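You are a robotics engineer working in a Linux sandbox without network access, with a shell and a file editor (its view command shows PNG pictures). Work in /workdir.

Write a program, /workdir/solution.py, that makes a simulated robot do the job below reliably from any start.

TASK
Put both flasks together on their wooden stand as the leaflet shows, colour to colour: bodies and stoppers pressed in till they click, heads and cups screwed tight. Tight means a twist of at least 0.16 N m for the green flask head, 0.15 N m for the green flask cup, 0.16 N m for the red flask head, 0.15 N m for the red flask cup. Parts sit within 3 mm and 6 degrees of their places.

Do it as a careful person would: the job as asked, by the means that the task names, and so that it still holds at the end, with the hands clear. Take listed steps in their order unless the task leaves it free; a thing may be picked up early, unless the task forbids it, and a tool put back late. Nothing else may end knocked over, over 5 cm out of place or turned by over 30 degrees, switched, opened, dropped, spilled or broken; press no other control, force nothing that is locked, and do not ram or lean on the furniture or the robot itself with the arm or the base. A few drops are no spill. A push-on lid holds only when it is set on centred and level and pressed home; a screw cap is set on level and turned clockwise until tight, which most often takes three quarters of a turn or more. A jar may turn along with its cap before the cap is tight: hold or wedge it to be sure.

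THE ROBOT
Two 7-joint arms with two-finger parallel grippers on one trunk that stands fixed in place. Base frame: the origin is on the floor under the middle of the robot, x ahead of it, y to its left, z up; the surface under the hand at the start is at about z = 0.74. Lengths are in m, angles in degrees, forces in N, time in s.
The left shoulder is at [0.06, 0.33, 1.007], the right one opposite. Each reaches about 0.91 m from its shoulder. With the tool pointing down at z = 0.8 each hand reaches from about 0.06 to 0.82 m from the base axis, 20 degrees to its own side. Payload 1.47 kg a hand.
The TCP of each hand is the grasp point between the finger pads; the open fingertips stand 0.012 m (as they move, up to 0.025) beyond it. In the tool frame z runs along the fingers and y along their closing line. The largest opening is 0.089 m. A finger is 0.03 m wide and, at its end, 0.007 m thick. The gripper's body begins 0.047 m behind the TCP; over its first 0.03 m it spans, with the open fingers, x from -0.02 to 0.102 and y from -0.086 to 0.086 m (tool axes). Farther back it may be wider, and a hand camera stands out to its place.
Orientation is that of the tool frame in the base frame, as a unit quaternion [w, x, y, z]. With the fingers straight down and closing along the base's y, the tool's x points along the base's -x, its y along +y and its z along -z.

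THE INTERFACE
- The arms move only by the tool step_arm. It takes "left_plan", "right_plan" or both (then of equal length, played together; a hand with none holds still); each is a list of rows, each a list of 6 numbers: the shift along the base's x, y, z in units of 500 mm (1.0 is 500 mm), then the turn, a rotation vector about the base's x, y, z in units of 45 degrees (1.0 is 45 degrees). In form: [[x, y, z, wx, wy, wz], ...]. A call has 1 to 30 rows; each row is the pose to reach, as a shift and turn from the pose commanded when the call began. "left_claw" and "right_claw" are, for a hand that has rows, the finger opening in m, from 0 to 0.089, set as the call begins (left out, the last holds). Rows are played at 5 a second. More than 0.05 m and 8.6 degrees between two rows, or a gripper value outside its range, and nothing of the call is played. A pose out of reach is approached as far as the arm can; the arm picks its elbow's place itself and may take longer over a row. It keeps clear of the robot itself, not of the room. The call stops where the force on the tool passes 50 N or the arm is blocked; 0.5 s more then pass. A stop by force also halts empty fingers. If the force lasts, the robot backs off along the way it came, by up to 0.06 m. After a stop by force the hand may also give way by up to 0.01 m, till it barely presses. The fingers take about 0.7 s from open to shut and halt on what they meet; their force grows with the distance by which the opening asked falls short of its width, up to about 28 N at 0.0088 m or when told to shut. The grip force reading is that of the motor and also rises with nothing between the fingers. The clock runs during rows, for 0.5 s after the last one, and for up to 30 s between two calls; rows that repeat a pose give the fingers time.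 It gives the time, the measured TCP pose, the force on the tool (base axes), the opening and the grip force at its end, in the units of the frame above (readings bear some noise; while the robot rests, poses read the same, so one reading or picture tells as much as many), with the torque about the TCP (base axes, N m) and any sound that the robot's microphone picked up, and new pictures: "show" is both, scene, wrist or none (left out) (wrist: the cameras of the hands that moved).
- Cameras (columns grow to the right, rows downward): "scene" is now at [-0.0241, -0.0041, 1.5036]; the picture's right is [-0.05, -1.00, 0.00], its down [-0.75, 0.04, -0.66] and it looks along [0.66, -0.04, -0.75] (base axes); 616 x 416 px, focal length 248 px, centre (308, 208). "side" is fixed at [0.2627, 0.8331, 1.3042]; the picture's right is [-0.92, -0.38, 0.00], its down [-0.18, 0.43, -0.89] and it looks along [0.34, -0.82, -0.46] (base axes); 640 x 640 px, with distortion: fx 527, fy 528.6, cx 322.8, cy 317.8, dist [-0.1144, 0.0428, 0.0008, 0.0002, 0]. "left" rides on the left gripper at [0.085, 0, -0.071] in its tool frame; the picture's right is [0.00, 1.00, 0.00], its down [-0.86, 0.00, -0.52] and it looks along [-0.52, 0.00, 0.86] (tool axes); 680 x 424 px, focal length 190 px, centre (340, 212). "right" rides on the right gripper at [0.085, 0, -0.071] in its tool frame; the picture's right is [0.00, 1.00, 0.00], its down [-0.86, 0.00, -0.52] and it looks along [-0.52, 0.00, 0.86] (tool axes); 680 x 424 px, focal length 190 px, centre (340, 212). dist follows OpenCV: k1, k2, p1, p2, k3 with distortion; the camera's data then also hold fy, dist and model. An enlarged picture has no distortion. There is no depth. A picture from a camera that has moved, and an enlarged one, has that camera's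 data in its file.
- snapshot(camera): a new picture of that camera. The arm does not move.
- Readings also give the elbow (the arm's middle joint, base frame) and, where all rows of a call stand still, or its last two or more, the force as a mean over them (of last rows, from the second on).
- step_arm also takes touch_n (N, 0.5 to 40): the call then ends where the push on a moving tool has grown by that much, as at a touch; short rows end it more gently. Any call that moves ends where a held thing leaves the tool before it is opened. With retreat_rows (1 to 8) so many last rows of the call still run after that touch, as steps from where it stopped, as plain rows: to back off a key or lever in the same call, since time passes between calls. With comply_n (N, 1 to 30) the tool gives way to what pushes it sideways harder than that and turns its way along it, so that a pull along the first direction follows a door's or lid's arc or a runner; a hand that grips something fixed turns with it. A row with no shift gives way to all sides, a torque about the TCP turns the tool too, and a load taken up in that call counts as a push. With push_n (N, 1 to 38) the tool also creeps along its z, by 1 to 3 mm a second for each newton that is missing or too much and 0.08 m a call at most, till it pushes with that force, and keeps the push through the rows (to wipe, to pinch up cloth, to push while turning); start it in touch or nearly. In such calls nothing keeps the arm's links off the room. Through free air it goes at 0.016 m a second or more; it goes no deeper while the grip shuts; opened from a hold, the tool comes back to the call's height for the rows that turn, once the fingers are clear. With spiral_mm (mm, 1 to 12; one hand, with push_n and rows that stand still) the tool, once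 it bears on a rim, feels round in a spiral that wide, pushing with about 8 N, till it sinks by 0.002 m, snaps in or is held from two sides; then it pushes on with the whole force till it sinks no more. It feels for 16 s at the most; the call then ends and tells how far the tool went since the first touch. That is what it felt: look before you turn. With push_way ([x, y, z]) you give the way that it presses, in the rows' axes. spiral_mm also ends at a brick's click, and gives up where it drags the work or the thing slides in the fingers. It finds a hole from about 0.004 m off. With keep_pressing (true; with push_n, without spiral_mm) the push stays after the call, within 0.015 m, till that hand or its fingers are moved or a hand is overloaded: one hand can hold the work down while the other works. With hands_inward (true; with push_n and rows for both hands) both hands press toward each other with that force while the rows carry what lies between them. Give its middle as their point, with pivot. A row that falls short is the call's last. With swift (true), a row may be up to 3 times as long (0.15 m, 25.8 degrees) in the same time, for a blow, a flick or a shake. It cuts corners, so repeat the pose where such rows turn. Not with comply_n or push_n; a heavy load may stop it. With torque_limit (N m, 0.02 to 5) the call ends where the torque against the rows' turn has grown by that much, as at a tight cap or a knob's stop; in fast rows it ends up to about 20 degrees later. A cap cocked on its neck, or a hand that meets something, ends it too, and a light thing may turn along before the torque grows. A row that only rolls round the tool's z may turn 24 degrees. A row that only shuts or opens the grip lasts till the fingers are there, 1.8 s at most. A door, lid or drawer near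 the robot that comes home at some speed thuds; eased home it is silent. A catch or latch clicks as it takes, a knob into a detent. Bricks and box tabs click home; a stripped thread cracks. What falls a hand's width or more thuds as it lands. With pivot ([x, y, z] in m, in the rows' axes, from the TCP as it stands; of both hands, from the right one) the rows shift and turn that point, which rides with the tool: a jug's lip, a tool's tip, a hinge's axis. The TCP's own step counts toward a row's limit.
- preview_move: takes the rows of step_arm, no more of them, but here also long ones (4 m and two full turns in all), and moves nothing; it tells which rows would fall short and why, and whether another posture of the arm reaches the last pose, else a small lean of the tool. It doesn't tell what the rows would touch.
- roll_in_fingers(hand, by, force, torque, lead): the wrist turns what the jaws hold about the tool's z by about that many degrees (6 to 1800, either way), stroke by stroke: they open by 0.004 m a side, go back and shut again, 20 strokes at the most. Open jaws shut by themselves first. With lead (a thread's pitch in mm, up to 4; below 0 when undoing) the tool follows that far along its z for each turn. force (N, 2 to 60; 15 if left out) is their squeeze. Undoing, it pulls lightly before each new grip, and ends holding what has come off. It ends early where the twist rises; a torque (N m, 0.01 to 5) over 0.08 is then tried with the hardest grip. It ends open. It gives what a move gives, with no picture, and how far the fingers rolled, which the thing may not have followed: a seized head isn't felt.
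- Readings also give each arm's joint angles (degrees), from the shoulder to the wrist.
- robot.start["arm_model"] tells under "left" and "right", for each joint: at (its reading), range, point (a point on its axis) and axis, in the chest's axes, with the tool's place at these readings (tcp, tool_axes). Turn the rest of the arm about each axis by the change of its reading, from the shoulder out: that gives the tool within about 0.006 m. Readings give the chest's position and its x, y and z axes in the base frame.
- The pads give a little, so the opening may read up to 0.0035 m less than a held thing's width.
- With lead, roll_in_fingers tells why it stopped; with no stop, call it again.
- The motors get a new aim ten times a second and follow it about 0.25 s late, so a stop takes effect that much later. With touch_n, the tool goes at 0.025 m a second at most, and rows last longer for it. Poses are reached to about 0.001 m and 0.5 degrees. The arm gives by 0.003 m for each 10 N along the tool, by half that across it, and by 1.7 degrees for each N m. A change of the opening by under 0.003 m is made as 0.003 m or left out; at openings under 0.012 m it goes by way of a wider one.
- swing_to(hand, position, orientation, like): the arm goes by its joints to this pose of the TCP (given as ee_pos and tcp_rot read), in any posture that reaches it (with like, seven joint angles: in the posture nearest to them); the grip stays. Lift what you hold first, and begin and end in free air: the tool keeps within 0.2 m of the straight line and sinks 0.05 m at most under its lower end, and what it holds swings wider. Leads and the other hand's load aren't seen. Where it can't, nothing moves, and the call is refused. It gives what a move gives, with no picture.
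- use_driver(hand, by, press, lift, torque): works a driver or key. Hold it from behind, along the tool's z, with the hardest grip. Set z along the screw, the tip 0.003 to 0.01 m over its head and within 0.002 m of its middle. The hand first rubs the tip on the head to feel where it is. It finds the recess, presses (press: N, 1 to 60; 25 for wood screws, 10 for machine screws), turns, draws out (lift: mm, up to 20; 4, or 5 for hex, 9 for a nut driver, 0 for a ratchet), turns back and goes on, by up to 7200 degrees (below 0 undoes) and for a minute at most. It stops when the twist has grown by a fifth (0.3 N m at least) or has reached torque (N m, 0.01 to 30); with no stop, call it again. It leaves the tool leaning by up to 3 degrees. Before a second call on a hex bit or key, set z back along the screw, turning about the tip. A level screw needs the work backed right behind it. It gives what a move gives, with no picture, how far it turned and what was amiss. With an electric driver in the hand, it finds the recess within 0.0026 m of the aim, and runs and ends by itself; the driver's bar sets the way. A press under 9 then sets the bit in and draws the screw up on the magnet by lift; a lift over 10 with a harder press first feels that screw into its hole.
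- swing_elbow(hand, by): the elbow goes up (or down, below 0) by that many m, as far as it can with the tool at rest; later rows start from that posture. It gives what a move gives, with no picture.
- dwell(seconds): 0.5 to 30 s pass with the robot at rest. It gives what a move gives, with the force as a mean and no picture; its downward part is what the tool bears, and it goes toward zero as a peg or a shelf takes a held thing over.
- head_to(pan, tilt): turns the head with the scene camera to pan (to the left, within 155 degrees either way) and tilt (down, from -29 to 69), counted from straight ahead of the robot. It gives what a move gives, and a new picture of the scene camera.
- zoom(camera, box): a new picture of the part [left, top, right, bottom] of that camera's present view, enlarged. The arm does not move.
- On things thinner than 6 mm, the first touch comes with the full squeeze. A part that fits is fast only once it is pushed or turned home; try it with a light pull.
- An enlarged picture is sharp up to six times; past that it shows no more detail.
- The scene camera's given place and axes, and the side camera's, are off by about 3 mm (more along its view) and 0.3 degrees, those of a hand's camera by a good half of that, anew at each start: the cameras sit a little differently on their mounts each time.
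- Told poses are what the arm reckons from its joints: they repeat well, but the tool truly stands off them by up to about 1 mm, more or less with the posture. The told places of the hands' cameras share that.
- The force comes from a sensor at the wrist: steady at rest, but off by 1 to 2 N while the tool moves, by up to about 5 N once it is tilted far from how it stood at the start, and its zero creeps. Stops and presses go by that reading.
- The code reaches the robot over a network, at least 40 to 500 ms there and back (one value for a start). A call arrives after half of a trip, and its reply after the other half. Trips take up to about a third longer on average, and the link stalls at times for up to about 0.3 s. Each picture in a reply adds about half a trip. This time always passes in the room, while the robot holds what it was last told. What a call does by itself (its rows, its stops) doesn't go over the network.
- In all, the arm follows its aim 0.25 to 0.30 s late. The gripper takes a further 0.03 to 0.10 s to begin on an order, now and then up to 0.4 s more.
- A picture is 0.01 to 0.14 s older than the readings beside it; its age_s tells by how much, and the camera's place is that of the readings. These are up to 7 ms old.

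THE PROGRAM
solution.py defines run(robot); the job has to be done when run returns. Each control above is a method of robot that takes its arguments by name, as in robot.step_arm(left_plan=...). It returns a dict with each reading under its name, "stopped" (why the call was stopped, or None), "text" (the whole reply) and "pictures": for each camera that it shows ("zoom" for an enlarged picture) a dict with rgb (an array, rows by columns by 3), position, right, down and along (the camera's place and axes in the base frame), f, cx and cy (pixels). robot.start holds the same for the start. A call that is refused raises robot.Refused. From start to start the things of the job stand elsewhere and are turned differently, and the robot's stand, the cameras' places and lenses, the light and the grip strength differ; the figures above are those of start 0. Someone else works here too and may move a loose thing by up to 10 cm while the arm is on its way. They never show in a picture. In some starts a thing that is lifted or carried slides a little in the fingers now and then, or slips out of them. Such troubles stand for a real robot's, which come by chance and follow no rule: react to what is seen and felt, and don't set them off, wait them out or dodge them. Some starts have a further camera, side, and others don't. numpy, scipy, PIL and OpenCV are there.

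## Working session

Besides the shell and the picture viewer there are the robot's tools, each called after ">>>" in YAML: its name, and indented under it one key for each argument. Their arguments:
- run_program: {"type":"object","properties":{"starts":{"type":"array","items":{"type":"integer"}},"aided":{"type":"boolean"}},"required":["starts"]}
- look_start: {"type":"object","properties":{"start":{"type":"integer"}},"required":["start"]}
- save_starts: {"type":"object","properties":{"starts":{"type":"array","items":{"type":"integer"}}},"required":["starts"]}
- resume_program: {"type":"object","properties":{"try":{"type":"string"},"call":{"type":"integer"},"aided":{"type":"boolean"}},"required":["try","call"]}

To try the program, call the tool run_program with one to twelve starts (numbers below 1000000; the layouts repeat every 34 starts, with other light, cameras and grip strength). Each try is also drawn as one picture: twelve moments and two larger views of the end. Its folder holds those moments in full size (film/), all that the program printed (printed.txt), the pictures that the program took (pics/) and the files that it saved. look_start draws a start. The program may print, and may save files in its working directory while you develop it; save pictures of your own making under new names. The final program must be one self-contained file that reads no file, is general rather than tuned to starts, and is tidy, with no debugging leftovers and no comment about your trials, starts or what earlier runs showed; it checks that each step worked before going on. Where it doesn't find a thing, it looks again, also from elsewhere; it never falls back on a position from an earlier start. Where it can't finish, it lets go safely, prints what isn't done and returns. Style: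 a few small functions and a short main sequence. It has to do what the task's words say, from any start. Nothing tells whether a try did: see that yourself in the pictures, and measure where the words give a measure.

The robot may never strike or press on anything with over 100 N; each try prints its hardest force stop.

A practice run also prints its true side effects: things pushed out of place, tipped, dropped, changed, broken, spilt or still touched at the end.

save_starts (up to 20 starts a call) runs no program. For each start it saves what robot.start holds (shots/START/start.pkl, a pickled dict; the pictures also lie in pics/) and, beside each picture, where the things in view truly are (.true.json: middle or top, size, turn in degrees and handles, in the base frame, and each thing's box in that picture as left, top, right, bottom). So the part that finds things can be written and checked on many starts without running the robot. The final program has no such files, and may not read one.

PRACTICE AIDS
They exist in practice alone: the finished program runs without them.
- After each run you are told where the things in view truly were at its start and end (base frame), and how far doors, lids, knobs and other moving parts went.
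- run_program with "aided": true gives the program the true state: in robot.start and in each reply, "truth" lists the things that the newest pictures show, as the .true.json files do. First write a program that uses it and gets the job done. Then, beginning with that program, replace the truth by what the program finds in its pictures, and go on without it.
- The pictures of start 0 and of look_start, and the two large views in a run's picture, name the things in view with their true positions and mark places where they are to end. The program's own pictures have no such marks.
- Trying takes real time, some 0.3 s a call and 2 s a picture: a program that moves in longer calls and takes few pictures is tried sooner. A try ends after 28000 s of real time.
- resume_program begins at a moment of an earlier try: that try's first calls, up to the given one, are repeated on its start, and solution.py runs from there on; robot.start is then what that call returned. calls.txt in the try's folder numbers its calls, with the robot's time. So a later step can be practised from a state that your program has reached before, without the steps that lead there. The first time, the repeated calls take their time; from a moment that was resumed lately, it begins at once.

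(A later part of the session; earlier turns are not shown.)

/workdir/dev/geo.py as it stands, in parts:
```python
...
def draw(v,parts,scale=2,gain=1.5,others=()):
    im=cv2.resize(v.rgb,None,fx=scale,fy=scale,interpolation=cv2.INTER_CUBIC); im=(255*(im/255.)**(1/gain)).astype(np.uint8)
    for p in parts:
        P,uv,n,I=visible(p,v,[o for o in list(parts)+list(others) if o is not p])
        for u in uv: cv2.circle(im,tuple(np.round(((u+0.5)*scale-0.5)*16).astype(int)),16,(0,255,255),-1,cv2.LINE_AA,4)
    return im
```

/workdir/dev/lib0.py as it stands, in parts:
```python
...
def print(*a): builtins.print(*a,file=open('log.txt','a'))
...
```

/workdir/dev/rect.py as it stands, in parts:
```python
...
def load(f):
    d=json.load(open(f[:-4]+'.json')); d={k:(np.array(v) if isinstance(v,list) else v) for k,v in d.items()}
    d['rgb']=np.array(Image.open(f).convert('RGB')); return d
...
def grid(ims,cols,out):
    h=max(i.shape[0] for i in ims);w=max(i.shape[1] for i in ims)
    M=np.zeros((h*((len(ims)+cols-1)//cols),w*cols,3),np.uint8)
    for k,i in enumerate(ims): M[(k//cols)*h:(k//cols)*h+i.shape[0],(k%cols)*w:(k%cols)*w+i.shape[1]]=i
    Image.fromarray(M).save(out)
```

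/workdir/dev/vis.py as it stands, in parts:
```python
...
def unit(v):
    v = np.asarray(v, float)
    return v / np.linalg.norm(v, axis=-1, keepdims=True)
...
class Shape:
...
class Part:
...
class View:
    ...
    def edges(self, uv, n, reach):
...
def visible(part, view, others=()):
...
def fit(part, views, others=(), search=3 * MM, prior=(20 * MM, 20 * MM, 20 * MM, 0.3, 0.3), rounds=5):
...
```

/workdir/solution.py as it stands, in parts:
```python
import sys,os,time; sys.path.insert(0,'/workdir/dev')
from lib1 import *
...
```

>>> run_program:
  starts: [17,26,13,9]
  aided: true

```text
start 17: the program ran to its end; ended at 135 s after 113 calls; force stops 0; side effects: none; picture: runs/017_start17/film.png
truly, at the start (base frame, m): green flask boot middle [0.485, 0.189, 0.759], turned -68.0 degrees; green carry ring middle [0.401, -0.08, 0.744], turned 50.0 degrees; small tea strainer middle [0.64, -0.2, 0.771], turned -107.0 degrees; red flask boot middle [0.505, -0.276, 0.759], turned -77.0 degrees; red carry ring middle [0.538, 0.336, 0.753], turned 79.0 degrees; large tea strainer middle [0.677, 0.518, 0.762], turned -93.0 degrees; green flask body middle [0.634, 0.382, 0.773], turned 151.0 degrees; green flask head middle [0.727, 0.326, 0.768], turned 177.0 degrees; green spout stopper middle [0.729, 0.491, 0.749], turned -89.0 degrees; green flask cup middle [0.644, -0.113, 0.764], turned -143.0 degrees; red flask body middle [0.717, 0.047, 0.776], turned -170.0 degrees; red flask head middle [0.737, -0.137, 0.768], turned 70.0 degrees; red spout stopper middle [0.753, -0.215, 0.752], turned 125.0 degrees; red flask cup middle [0.64, 0.279, 0.764], turned 96.0 degrees; flask stand middle [0.603, 0.06, 0.758], turned -90.0 degrees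; flask kit board middle [0.603, 0.06, 0.747], turned -90.0 degrees
truly, at the end (base frame, m): green flask boot middle [0.485, 0.189, 0.759], turned -68.0 degrees; green carry ring middle [0.401, -0.08, 0.744], turned 50.0 degrees; small tea strainer middle [0.64, -0.2, 0.771], turned -107.0 degrees; red flask boot middle [0.505, -0.276, 0.759], turned -77.0 degrees; red carry ring middle [0.538, 0.336, 0.753], turned 79.0 degrees; large tea strainer middle [0.677, 0.518, 0.762], turned -93.0 degrees; green flask body middle [0.634, 0.382, 0.773], turned 151.0 degrees; green flask head middle [0.727, 0.326, 0.768], turned 177.0 degrees; green spout stopper middle [0.729, 0.491, 0.749], turned -89.0 degrees; green flask cup middle [0.644, -0.113, 0.764], turned -143.0 degrees; red flask body middle [0.717, 0.047, 0.776], turned -170.0 degrees; red flask head middle [0.737, -0.137, 0.768], turned 70.0 degrees; red spout stopper middle [0.753, -0.215, 0.752], turned 125.0 degrees; red flask cup middle [0.64, 0.279, 0.764], turned 96.0 degrees

start 26: the program ran to its end; ended at 139 s after 113 calls; force stops 0; side effects: none; picture: runs/017_start26/film.png
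truly, at the start (base frame, m): green flask boot middle [0.393, 0.297, 0.75], turned 140.0 degrees; green carry ring middle [0.514, -0.338, 0.754], turned 58.0 degrees; small tea strainer middle [0.734, -0.176, 0.771], turned 126.0 degrees; red flask boot middle [0.359, -0.008, 0.75], turned -37.0 degrees; red carry ring middle [0.504, 0.351, 0.753], turned -133.0 degrees; large tea strainer middle [0.58, 0.505, 0.76], turned -169.0 degrees; green flask body middle [0.711, 0.196, 0.773], turned -51.0 degrees; green flask head middle [0.663, 0.433, 0.768], turned 136.0 degrees; green spout stopper middle [0.603, 0.411, 0.758], turned -90.0 degrees; green flask cup middle [0.736, -0.061, 0.764], turned -52.0 degrees; red flask body middle [0.715, 0.036, 0.776], turned 125.0 degrees; red flask head middle [0.623, -0.192, 0.768], turned 87.0 degrees; red spout stopper middle [0.663, -0.296, 0.758], turned 109.0 degrees; red flask cup middle [0.673, 0.334, 0.764], turned 133.0 degrees; flask stand middle [0.603, 0.06, 0.758], turned -90.0 degrees; flask kit board middle [0.603, 0.06, 0.747], turned -90.0 degrees
truly, at the end (base frame, m): green flask boot middle [0.393, 0.297, 0.75], turned 140.0 degrees; green carry ring middle [0.514, -0.338, 0.754], turned 58.0 degrees; small tea strainer middle [0.734, -0.176, 0.771], turned 126.0 degrees; red flask boot middle [0.359, -0.008, 0.75], turned -37.0 degrees; red carry ring middle [0.504, 0.351, 0.753], turned -133.0 degrees; large tea strainer middle [0.58, 0.505, 0.76], turned -169.0 degrees; green flask body middle [0.711, 0.196, 0.773], turned -51.0 degrees; green flask head middle [0.663, 0.433, 0.768], turned 136.0 degrees; green spout stopper middle [0.603, 0.411, 0.758], turned -90.0 degrees; green flask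 cup middle [0.736, -0.061, 0.764], turned -52.0 degrees; red flask body middle [0.715, 0.036, 0.776], turned 125.0 degrees; red flask head middle [0.623, -0.192, 0.768], turned 87.0 degrees; red spout stopper middle [0.663, -0.296, 0.758], turned 109.0 degrees; red flask cup middle [0.673, 0.334, 0.764], turned 133.0 degrees

start 13: the program ran to its end; ended at 161 s after 113 calls; force stops 0; side effects: none; picture: runs/017_start13/film.png
truly, at the start (base frame, m): green flask boot middle [0.49, 0.222, 0.759], turned 170.0 degrees; green carry ring middle [0.304, -0.101, 0.744], turned 98.0 degrees; small tea strainer middle [0.6, -0.205, 0.771], turned -12.0 degrees; red flask boot middle [0.492, 0.007, 0.759], turned -148.0 degrees; red carry ring middle [0.478, 0.406, 0.753], turned 149.0 degrees; large tea strainer middle [0.734, 0.375, 0.771], turned -120.0 degrees; green flask body middle [0.695, 0.173, 0.773], turned 178.0 degrees; green flask head middle [0.667, 0.527, 0.759], turned 29.0 degrees; green spout stopper middle [0.665, 0.303, 0.758], turned 161.0 degrees; green flask cup middle [0.726, -0.05, 0.764], turned -83.0 degrees; red flask body middle [0.712, -0.204, 0.776], turned 149.0 degrees; red flask head middle [0.695, -0.322, 0.768], turned -36.0 degrees; red spout stopper middle [0.777, -0.112, 0.749], turned 62.0 degrees; red flask cup middle [0.609, 0.337, 0.764], turned -5.0 degrees; flask stand middle [0.603, 0.06, 0.758], turned -90.0 degrees; flask kit board middle [0.603, 0.06, 0.747], turned -90.0 degrees
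truly, at the end (base frame, m): green flask boot middle [0.49, 0.222, 0.759], turned 170.0 degrees; green carry ring middle [0.304, -0.101, 0.744], turned 98.0 degrees; small tea strainer middle [0.6, -0.205, 0.771], turned -12.0 degrees; red flask boot middle [0.492, 0.007, 0.759], turned -148.0 degrees; red carry ring middle [0.478, 0.406, 0.753], turned 149.0 degrees; large tea strainer middle [0.734, 0.375, 0.771], turned -120.0 degrees; green flask body middle [0.695, 0.173, 0.773], turned 178.0 degrees; green flask head middle [0.667, 0.527, 0.759], turned 29.0 degrees; green spout stopper middle [0.665, 0.303, 0.758], turned 161.0 degrees; green flask cup middle [0.726, -0.05, 0.764], turned -83.0 degrees; red flask body middle [0.712, -0.204, 0.776], turned 149.0 degrees; red flask head middle [0.695, -0.322, 0.768], turned -36.0 degrees; red spout stopper middle [0.777, -0.112, 0.749], turned 62.0 degrees; red flask cup middle [0.609, 0.337, 0.764], turned -5.0 degrees

start 9: the program ran to its end; ended at 130 s after 113 calls; force stops 0; side effects: none; picture: runs/017_start9/film.png
truly, at the start (base frame, m): green flask boot middle [0.468, 0.203, 0.759], turned 176.0 degrees; green carry ring middle [0.387, -0.149, 0.744], turned 118.0 degrees; small tea strainer middle [0.627, -0.382, 0.757], turned -175.0 degrees; red flask boot middle [0.456, 0.001, 0.757], turned -98.0 degrees; red carry ring middle [0.555, 0.315, 0.753], turned -161.0 degrees; large tea strainer middle [0.715, 0.172, 0.771], turned -67.0 degrees; green flask body middle [0.726, 0.252, 0.773], turned -162.0 degrees; green flask head middle [0.68, 0.45, 0.768], turned -13.0 degrees; green spout stopper middle [0.63, 0.36, 0.758], turned -161.0 degrees; green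 flask cup middle [0.741, -0.13, 0.764], turned -144.0 degrees; red flask body middle [0.717, -0.03, 0.776], turned 165.0 degrees; red flask head middle [0.742, -0.245, 0.768], turned 108.0 degrees; red spout stopper middle [0.717, -0.313, 0.758], turned 30.0 degrees; red flask cup middle [0.634, 0.224, 0.764], turned 147.0 degrees; flask stand middle [0.603, 0.06, 0.758], turned -90.0 degrees; flask kit board middle [0.603, 0.06, 0.747], turned -90.0 degrees
truly, at the end (base frame, m): green flask boot middle [0.468, 0.203, 0.759], turned 176.0 degrees; green carry ring middle [0.387, -0.149, 0.744], turned 118.0 degrees; small tea strainer middle [0.627, -0.382, 0.757], turned -175.0 degrees; red flask boot middle [0.456, 0.001, 0.757], turned -98.0 degrees; red carry ring middle [0.555, 0.315, 0.753], turned -161.0 degrees; large tea strainer middle [0.715, 0.172, 0.771], turned -67.0 degrees; green flask body middle [0.726, 0.252, 0.773], turned -162.0 degrees; green flask head middle [0.68, 0.45, 0.768], turned -13.0 degrees; green spout stopper middle [0.63, 0.36, 0.758], turned -161.0 degrees; green flask cup middle [0.741, -0.13, 0.764], turned -144.0 degrees; red flask body middle [0.717, -0.03, 0.776], turned 165.0 degrees; red flask head middle [0.742, -0.245, 0.768], turned 108.0 degrees; red spout stopper middle [0.717, -0.313, 0.758], turned 30.0 degrees; red flask cup middle [0.634, 0.224, 0.764], turned 147.0 degrees
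```

```bash
cd /workdir; cat > /tmp/cal.py <<'EOF'
import sys,time,pickle; sys.path.insert(0,'/workdir/dev')
from geo import *; from rect import load,grid
from scipy.optimize import least_squares
np.set_printoptions(precision=2,suppress=True,linewidth=200)
ims=[];CAL={}
for s in (17,26,13,9):
  D=pickle.load(open(f'runs/017_start{s}/close.pkl','rb'))
  for h,sg,r in (('left',1,20),('right',-1,23)):
    C=np.array(D[0]['truth']['flask stand']['centre'])+[0,0.06*sg,0.003]
    obs=[]
    for d in D:
        if d['hand']!=h or d['name'] not in('disc','fine'): continue
        v=View(d['pic']); P=Part(Shape([(0,-0.01),(r,-0.01),(r,0),(0,0)]),C); fit(P,[v],prior=(.02,.02,.02,.01,.01))
        _,uv,n,I=visible(P,v); sft,w=v.edges(uv,n,3); k=w.argmax(1); ok=w.max(1)>0.7
        uv=(uv+n*sft[np.arange(len(k)),k][:,None])[ok]; obs.append((v,(uv-v.c)/v.f,d['name'],P.p))
        if s==17 and h=='left' and d['name']=='disc': ims.append(draw(v,[P],1))
    def res(x,obs):
        out=[]
        for v,m,_,_ in obs:
            R=v.R@Rotation.from_rotvec(x[3:6]*1e-3).as_matrix(); e=v.eye+v.R@x[:3]*1e-3
            d=np.c_[m*(1+x[6]*1e-3),np.ones(len(m))]@R.T; X=e+d*((C[2]+x[9]*1e-3-e[2])/d[:,2:])
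            q=(X[:,:2]-C[:2])*1e3-x[7:9]; out.append((np.linalg.norm(q,axis=1)-x[10],q))
        return out
    f=lambda x: np.r_[np.concatenate([a for a,_ in res(x,obs[:6])])/0.1/5,x[:3]/2,x[3:6]/3,x[6]/0.01,x[9]/1]
    x=least_squares(f,np.r_[np.zeros(10),r],loss='soft_l1').x; CAL[s,h]=x
    print(s,h,'t',x[:3],'rot',x[3:6],'f',x[6].round(1),'disc',x[7:],'f',obs[0][0].f)
    for nm,sl in (('disc',obs[:6]),('fine',obs[6:])):
        print('   ',nm,*[np.linalg.lstsq(np.c_[unit(q),np.ones(len(q))],a,rcond=None)[0] for a,q in res(x,sl)])
    print('    eye',*[(o[0].eye-obs[6][0].eye)*1e3 for o in obs[6:]])
pickle.dump(CAL,open('/tmp/cal.pkl','wb'))
grid(ims,3,'pics/m.png')
EOF
python3 /tmp/cal.py
```

```text
17 left t [0.62 0.18 2.29] rot [ 1.43 -2.   -0.25] f -0.0 disc [-0.42 -0.15  0.52 19.96] f 1043.6
    disc [ 0.25  0.13 -0.05] [-0.13  0.07 -0.04] [ 0.01 -0.03 -0.01] [ 0.07 -3.76  3.54] [-0.04  0.01 -0.08] [-0.1   0.23 -0.07]
    fine [ 0.34  0.08 -0.03] [ 0.36  0.06 -0.04] [ 0.16  0.04 -0.06] [ 0.12  0.04 -0.06] [ 0.24  0.25 -0.04] [ 0.2   0.34 -0.04]
    eye [0. 0. 0.] [ 0.   0.  -0.1] [ 0.8  0.  -0.2] [ 0.7  0.  -0.2] [-0.1  0.   0. ] [-0.1  0.1  0. ]
17 right t [ 2.04 -7.44 13.28] rot [-21.99 -13.23  -6.58] f -0.0 disc [-2.11  0.8   0.64 21.76] f 1043.6
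    disc [1.79 0.6  2.27] [ 2.16 -0.91  2.69] [0.12 0.08 0.04] [ 1.19 -0.51  1.17] [ 0.45 -0.03 -0.79] [-0.25  0.07 -0.61]
    fine [2.41 1.43 0.5 ] [0.25 0.25 2.32] [ 3.07 -1.53  0.96] [-0.19  0.58  2.08] [-1.04 -0.69  2.05] [ 0.66 -0.17  2.8 ]
    eye [0. 0. 0.] [0.  0.1 0.1] [1.1 1.2 0.2] [1.  1.2 0.2] [0.1 0.1 0.1] [0.2 0.1 0.1]
26 left t [-0.09 -0.2   3.05] rot [ 2.88  2.66 20.17] f -0.0 disc [-2.06 -1.88  0.7  22.14] f 1043.6
    disc [ 1.59 -0.83  0.83] [0.57 0.85 0.03] [ 2.74  1.52 -2.52] [-0.03  0.41 -0.84] [-0.18  0.58 -0.4 ] [-1.14  0.6   0.81]
    fine [ 1.31 -0.8   0.97] [ 0.74 -0.82  1.2 ] [ 1.26 -1.02  0.98] [ 1.39 -1.15  1.19] [ 1.67 -1.11  0.9 ] [ 1.78 -0.87  0.73]
    eye [0. 0. 0.] [ 0.   0.  -0.1] [ 0.9 -0.1  0. ] [ 0.9 -0.1  0. ] [-0.3 -0.1  0. ] [-0.3  0.   0. ]
26 right t [ 4.75 -6.36  7.23] rot [-18.15 -16.37  -8.84] f 0.0 disc [-1.61 -0.87  0.64 24.77] f 1043.6
    disc [ 1.44 -0.57  1.08] [0.73 0.97 1.06] [ 1.9  -0.14 -2.38] [-0.01  1.97  0.88] [-0.41 -0.2   0.11] [ 0.56 -0.72  0.19]
    fine [-0.45  0.23  1.29] [ 0.64 -1.23  1.  ] [-0.2   0.12  0.92] [-0.57 -0.02  1.13] [-0.5  -0.01  1.15] [ 0.27 -0.08  0.88]
    eye [0. 0. 0.] [ 1.1  1.2 -0.2] [ 1.   1.2 -0.1] [ 1.   1.2 -0.1] [ 1.   1.1 -0.1] [ 0.2  0.1 -0.2]
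13 left t [-3.74 -5.02 12.57] rot [-5.48  9.62 82.55] f -0.0 disc [-2.15 -2.57  0.71 19.05] f 1047.8
    disc [2.94 1.18 2.96] [0.53 1.84 2.99] [ 0.12 -0.04 -0.02] [1.18 1.94 2.98] [-0.38  0.04 -0.55] [-0.02  0.03 -0.55]
    fine [ 2.95 -1.    3.11] [ 3.46 -1.1   2.98] [ 2.76 -0.4   3.11] [ 2.91 -0.63  3.06] [ 3.88 -0.87  2.91] [ 3.02 -0.84  3.25]
    eye [0. 0. 0.] [0. 0. 0.] [ 1.1  1.3 -0.2] [ 1.1  1.3 -0.1] [0.3 0.2 0.2] [0.3 0.3 0.2]
13 right t [ 3.26 -2.16  6.56] rot [ -1.75 -14.34  -8.99] f 0.0 disc [-2.83  1.55  1.03 25.3 ] f 1043.6
    disc [1.16 0.52 1.33] [ 2.54 -0.49  0.23] [ 2.27 -1.77 -3.07] [-0.52 -2.53  0.4 ] [-1.44 -0.62  0.34] [2.24 2.33 0.3 ]
    fine [1.   0.66 1.19] [0.81 0.53 1.34] [0.85 0.18 1.01] [0.1  0.15 1.32] [1.29 0.62 1.02] [ 0.18 -0.14  1.08]
    eye [0. 0. 0.] [0.  0.  0.1] [0.  0.  0.1] [0.  0.  0.1] [0.  0.  0.1] [-0.8  0.   0.1]
9 left t [1.15 9.46 0.38] rot [52.51 -2.97 25.9 ] f -0.0 disc [-0.01 -2.59  0.01 21.54] f 1043.6
    disc [2.08 1.28 1.15] [-1.94  1.01  1.5 ] [ 0.9  -1.27 -1.64] [-0.32 -1.15  1.91] [-1.15  0.18 -1.08] [0.81 1.26 2.21]
    fine [ 0.35  1.53 -1.68] [ 0.44  1.33 -1.67] [ 0.44  1.34 -1.66] [ 0.48  1.25 -1.67] [ 0.47  1.32 -1.67] [ 0.58  1.41 -1.68]
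    eye [0. 0. 0.] [ 1.2 -0.1  0.1] [ 1.2 -0.1  0.2] [ 1.2 -0.2  0.1] [ 1.2 -0.1  0.1] [0.2 0.  0. ]
9 right t [-0.41 -0.05 -2.26] rot [ 3.26 -0.19 -0.66] f -0.0 disc [-1.05 -0.09 -0.51 23.25] f 1043.6
    disc [2.69 2.13 3.39] [ 1.47 -0.16  1.52] [ 0.01  0.02 -0.17] [-0.11 -0.03 -0.16] [-0.1  -0.01 -0.09] [-0.06 -0.03 -0.07]
    fine [-0.49 -0.07 -0.14] [-0.54 -0.09 -0.13] [-0.54 -0.09 -0.13] [-0.52 -0.05 -0.14] [-0.51 -0.09 -0.14] [-0.03 -0.37  0.09]
    eye [0. 0. 0.] [-0.1 -0.1  0. ] [-0.1 -0.1  0. ] [-0.1 -0.1 -0.1] [-0.1 -0.1 -0.1] [-1.  -1.3 -0.2]
```

View /workdir/pics/m.png

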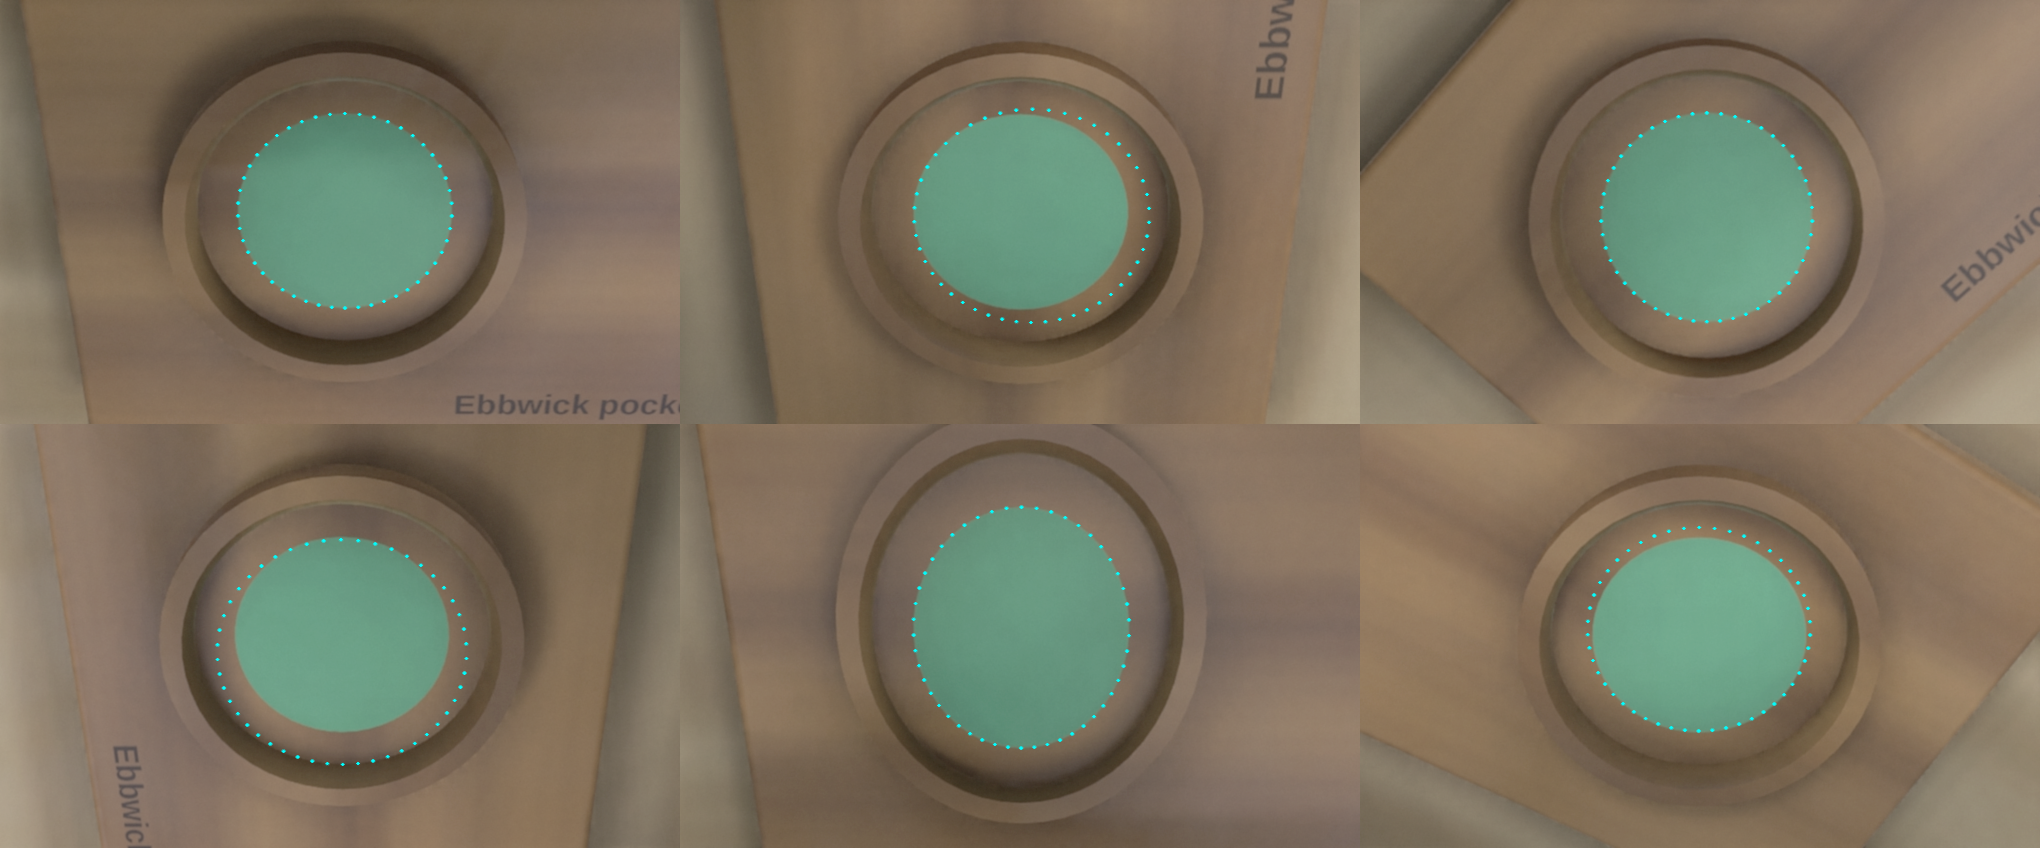

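```bash
cd /workdir && ls dev runs | head -80 && cat dev/vis.py dev/geo.py
```

```text
dev:
__pycache__
geo.py
kin.py
lg.sh
lib0.py
lib1.py
mont.py
rect.py
truth.py
vis.py

runs:
002_start1
004_start0
005_start0
006_start0
007_start0
008_start0
009_start35
009_start36
009_start37
009_start38
009_start39
009_start40
009_start41
009_start42
009_start43
009_start44
009_start45
009_start46
010_start0
011_start0
012_start0
013_start0
014_start0
015_start0
016_start0
017_start13
017_start17
017_start26
017_start9
import numpy as np, cv2
from scipy.spatial.transform import Rotation
MM = 0.001
UP = np.array([0.0, 0.0, 1.0])
def unit(v):
    v = np.asarray(v, float)
    return v / np.linalg.norm(v, axis=-1, keepdims=True)
def turn(axis, degrees):
    return Rotation.from_rotvec(unit(axis) * np.radians(degrees)).as_matrix()
def frame(z, x=None):
    z = unit(z)
    if x is None:
        x = np.eye(3)[np.argmin(np.abs(z))]
    x = unit(x - z * (x @ z))
    return np.column_stack([x, np.cross(z, x), z])

class Shape:
    def __init__(self, outline, bare=()):
        self.a = np.array(outline, float) * MM
        self.b = np.roll(self.a, -1, axis=0)
        self.painted = ~np.isin(np.arange(len(outline)), bare)
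        self.radius, self.height = self.a.max(0)
        d = unit(self.b - self.a)
        self.normal = np.column_stack([d[:, 1], -d[:, 0]])
    def cast(self, origin, rays):
        """first hit"""
        (r0, z0), (dr, dz) = self.a.T, (self.b - self.a).T
        flat = np.abs(dz) < 1e-9
        k = dr / np.where(flat, 1, dz)
        rz = rays[:, 2:]
        c = r0 + k * (origin[2] - z0)
        flat2 = (rays[:, :2] ** 2).sum(1, keepdims=True); mix = rays[:, :2] @ origin[:2, None]; o2 = origin[:2] @ origin[:2]
        A, B, C = flat2 - (k * rz) ** 2, mix - c * k * rz, o2 - c * c
        with np.errstate(all='ignore'):
            t = np.where(flat, (z0 - origin[2]) / rz, (-B - np.sign(dz) * np.sqrt(B * B - A * C)) / A)
            u = np.where(flat, (np.sqrt(flat2 * t * t + 2 * mix * t + o2) - r0) / dr, (origin[2] + t * rz - z0) / dz)
            t = np.where((u >= 0) & (u <= 1) & (t > 0), t, np.inf)
        return t.min(1), t.argmin(1)
    def contours(self, eye, n=48):
        """points, tangents, outward, id"""
        ang = np.arange(n) * 2 * np.pi / n
        out = np.column_stack([np.cos(ang), np.sin(ang), 0 * ang]); along = np.cross(UP, out)
        P, T, N, I = [], [], [], []
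        for i, ((r, z), (r1, z1)) in enumerate(zip(self.a, self.b)):
            if r == 0: continue
            nr, nz = self.normal[i] + self.normal[i - 1]
            P.append(out * r + UP * z); T.append(along); N.append(out * nr + UP * nz); I.append(np.full(n, i))
            if r == r1 and z1 - z > 5 * MM and np.hypot(*eye[:2]) > r:
                zs = np.arange(z + 1.5 * MM, z1 - MM, 3 * MM)[:, None]
                for side in (-1, 1):
                    a = np.arctan2(eye[1], eye[0]) + side * np.arccos(r / np.hypot(*eye[:2]))
                    o = np.array([np.cos(a), np.sin(a), 0])
                    P.append(o * r + UP * zs); T.append(UP + 0 * zs); N.append(o + 0 * zs); I.append(np.full(len(zs), 100+i))
        return [np.concatenate(v) for v in (P, T, N, I)]

class Part:
    def __init__(self, shape, p, axis=UP):
        self.shape, self.p, self.R = shape, np.array(p, float), frame(axis)
    def cast(self, eye, rays):
        return self.shape.cast((eye - self.p) @ self.R, rays @ self.R)

class View:
    def __init__(self, pic):
        self.eye = np.array(pic['position'], float)
        self.R = Rotation.from_matrix(np.column_stack([pic['right'], pic['down'], pic['along']])).as_matrix()
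        self.f, self.c = pic['f'], np.array([pic['cx'], pic['cy']]) - 0.5
        self.rgb = pic['rgb']
        g = cv2.GaussianBlur(np.log(self.rgb.astype(np.float32) + 15), (0, 0), 0.8)
        gx, gy = cv2.Sobel(g, -1, 1, 0) / 8, cv2.Sobel(g, -1, 0, 1) / 8
        self.tensor = np.dstack([(gx * gx - gy * gy).mean(2), 2 * (gx * gy).mean(2)])
        self.size = np.array(g.shape[1::-1])
    def project(self, P):
        q = (P - self.eye) @ self.R
        return self.c + self.f * q[..., :2] / np.maximum(q[..., 2:], 1e-3)
    def edges(self, uv, n, reach):
        s = np.arange(-reach - 1, reach + 2, dtype=float)
        at = (uv[:, None] + n[:, None] * s[:, None]).astype(np.float32)
        t = cv2.remap(self.tensor, at[..., 0], at[..., 1], cv2.INTER_LINEAR)
        g = np.sqrt(np.maximum(t[..., 0] * (n[:, :1] ** 2 - n[:, 1:] ** 2) + t[..., 1] * 2 * n[:, :1] * n[:, 1:], 0))
        lo, mid, hi = g[:, :-2], g[:, 1:-1], g[:, 2:]
        peak = (mid > lo) & (mid >= hi)
        return s[1:-1] + np.where(peak, (hi - lo) / (2 * (2 * mid - lo - hi) + 1e-9), 0), peak * mid ** 2 / (mid ** 2 + 0.015 ** 2)

def visible(part, view, others=()):
    P, T, N, I = part.shape.contours((view.eye - part.p) @ part.R)
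    P, T, N = P @ part.R.T + part.p, T @ part.R.T, N @ part.R.T
    rays = P + 0.15 * MM * N - view.eye
    uv = view.project(P)
    ok = ((uv > 3) & (uv < view.size - 4)).all(1)
    for o in (part, *others):
        ok &= o.cast(view.eye, rays)[0] > 1
    P, T, uv, I = P[ok], T[ok], uv[ok], I[ok]
    t = unit(view.project(P + 0.1 * MM * T) - uv)
    return P, uv, np.column_stack([t[:, 1], -t[:, 0]]), I

def fit(part, views, others=(), search=3 * MM, prior=(20 * MM, 20 * MM, 20 * MM, 0.3, 0.3), rounds=5):
    total = np.zeros(5); W = np.diag(1 / np.square(prior))
    for reach in np.geomspace(search, 0.35 * MM, rounds):
        rows = []
        mid = part.p + part.R[:, 2] * part.shape.height / 2
        for v in views:
            P, uv, n, I = visible(part, v, others)
            if len(P) < 5: continue
            scale = v.f / ((mid - v.eye) @ v.R[:, 2])
            moves = [*np.eye(3), np.cross(part.R[:, 0], P - mid), np.cross(part.R[:, 1], P - mid)]
            J = np.column_stack([((v.project(P + 1e-5 * m) - uv) * n).sum(1) * 1e5 for m in moves])
            sigma = max(reach * scale, 0.7)
            rows.append((J, *v.edges(uv, n, int(2.5 * sigma) + 1), sigma))
        x = np.zeros(5)
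        for _ in range(6):
            H, g, support = W.copy(), -W @ total, []
            for J, s, w, sigma in rows:
                w = w * np.exp(-0.5 * ((s - (J @ x)[:, None]) / sigma) ** 2)
                support.append(w.max(1))
                w = w / (w.sum(1, keepdims=True) + 0.3) / (3*sigma) ** 2
                H += J.T @ (J * w.sum(1, keepdims=True)); g += J.T @ (w * s).sum(1)
            x = np.linalg.solve(H, g)
        total += x
        part.R = part.R @ Rotation.from_rotvec([x[3], x[4], 0]).as_matrix()
        part.p = mid + x[:3] - part.R[:, 2] * part.shape.height / 2
    return np.concatenate(support).mean() if rows else 0
from vis import *
def shapes(e,L):
    S=lambda o,bare=(): Shape([(r+e if r else 0,z) for r,z in o],bare)
    return dict(
     boot=S([(0,0),(25.5,0),(27,2),(27,20),(24.8,20),(24.8,2.5),(0,2.5)]),
     body=S([(0,0),(23,0),(24,1.5),(24,L-23.5),(19,L-23.5),(19,L),(17,L),(17,10),(0,10)],(3,4,5,6,7)),
     ring=S([(20,0),(24,0),(24,9),(20,9)]),
     strainer=S([(0,0),(13.3,0),(15.3,4.5),(15.3,35),(18.2,35),(18.2,44),(13,44),(13,35),(13,3),(0,3)],(0,1,2,7,8)),
     head=S([(20.8,0),(24,0),(24,27),(19.7,27),(19.7,37),(18.5,38),(7,38),(7,24),(20.8,24)]),
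     stopper=S([(0,0),(6.5,0),(6.5,8),(11,8),(11,17),(10,18),(0,18)]),
     cup=S([(20.8,0),(24,0),(24,29),(23,30),(0,30),(0,28),(20.8,28)]))
SH={'green':shapes(0,124),'red':shapes(3,142)}
def kind(name):
    c='green' if 'green' in name or 'small' in name else 'red'
    return c,name.split()[-1]
def draw(v,parts,scale=2,gain=1.5,others=()):
    im=cv2.resize(v.rgb,None,fx=scale,fy=scale,interpolation=cv2.INTER_CUBIC); im=(255*(im/255.)**(1/gain)).astype(np.uint8)
    for p in parts:
        P,uv,n,I=visible(p,v,[o for o in list(parts)+list(others) if o is not p])
        for u in uv: cv2.circle(im,tuple(np.round(((u+0.5)*scale-0.5)*16).astype(int)),16,(0,255,255),-1,cv2.LINE_AA,4)
    return im
```

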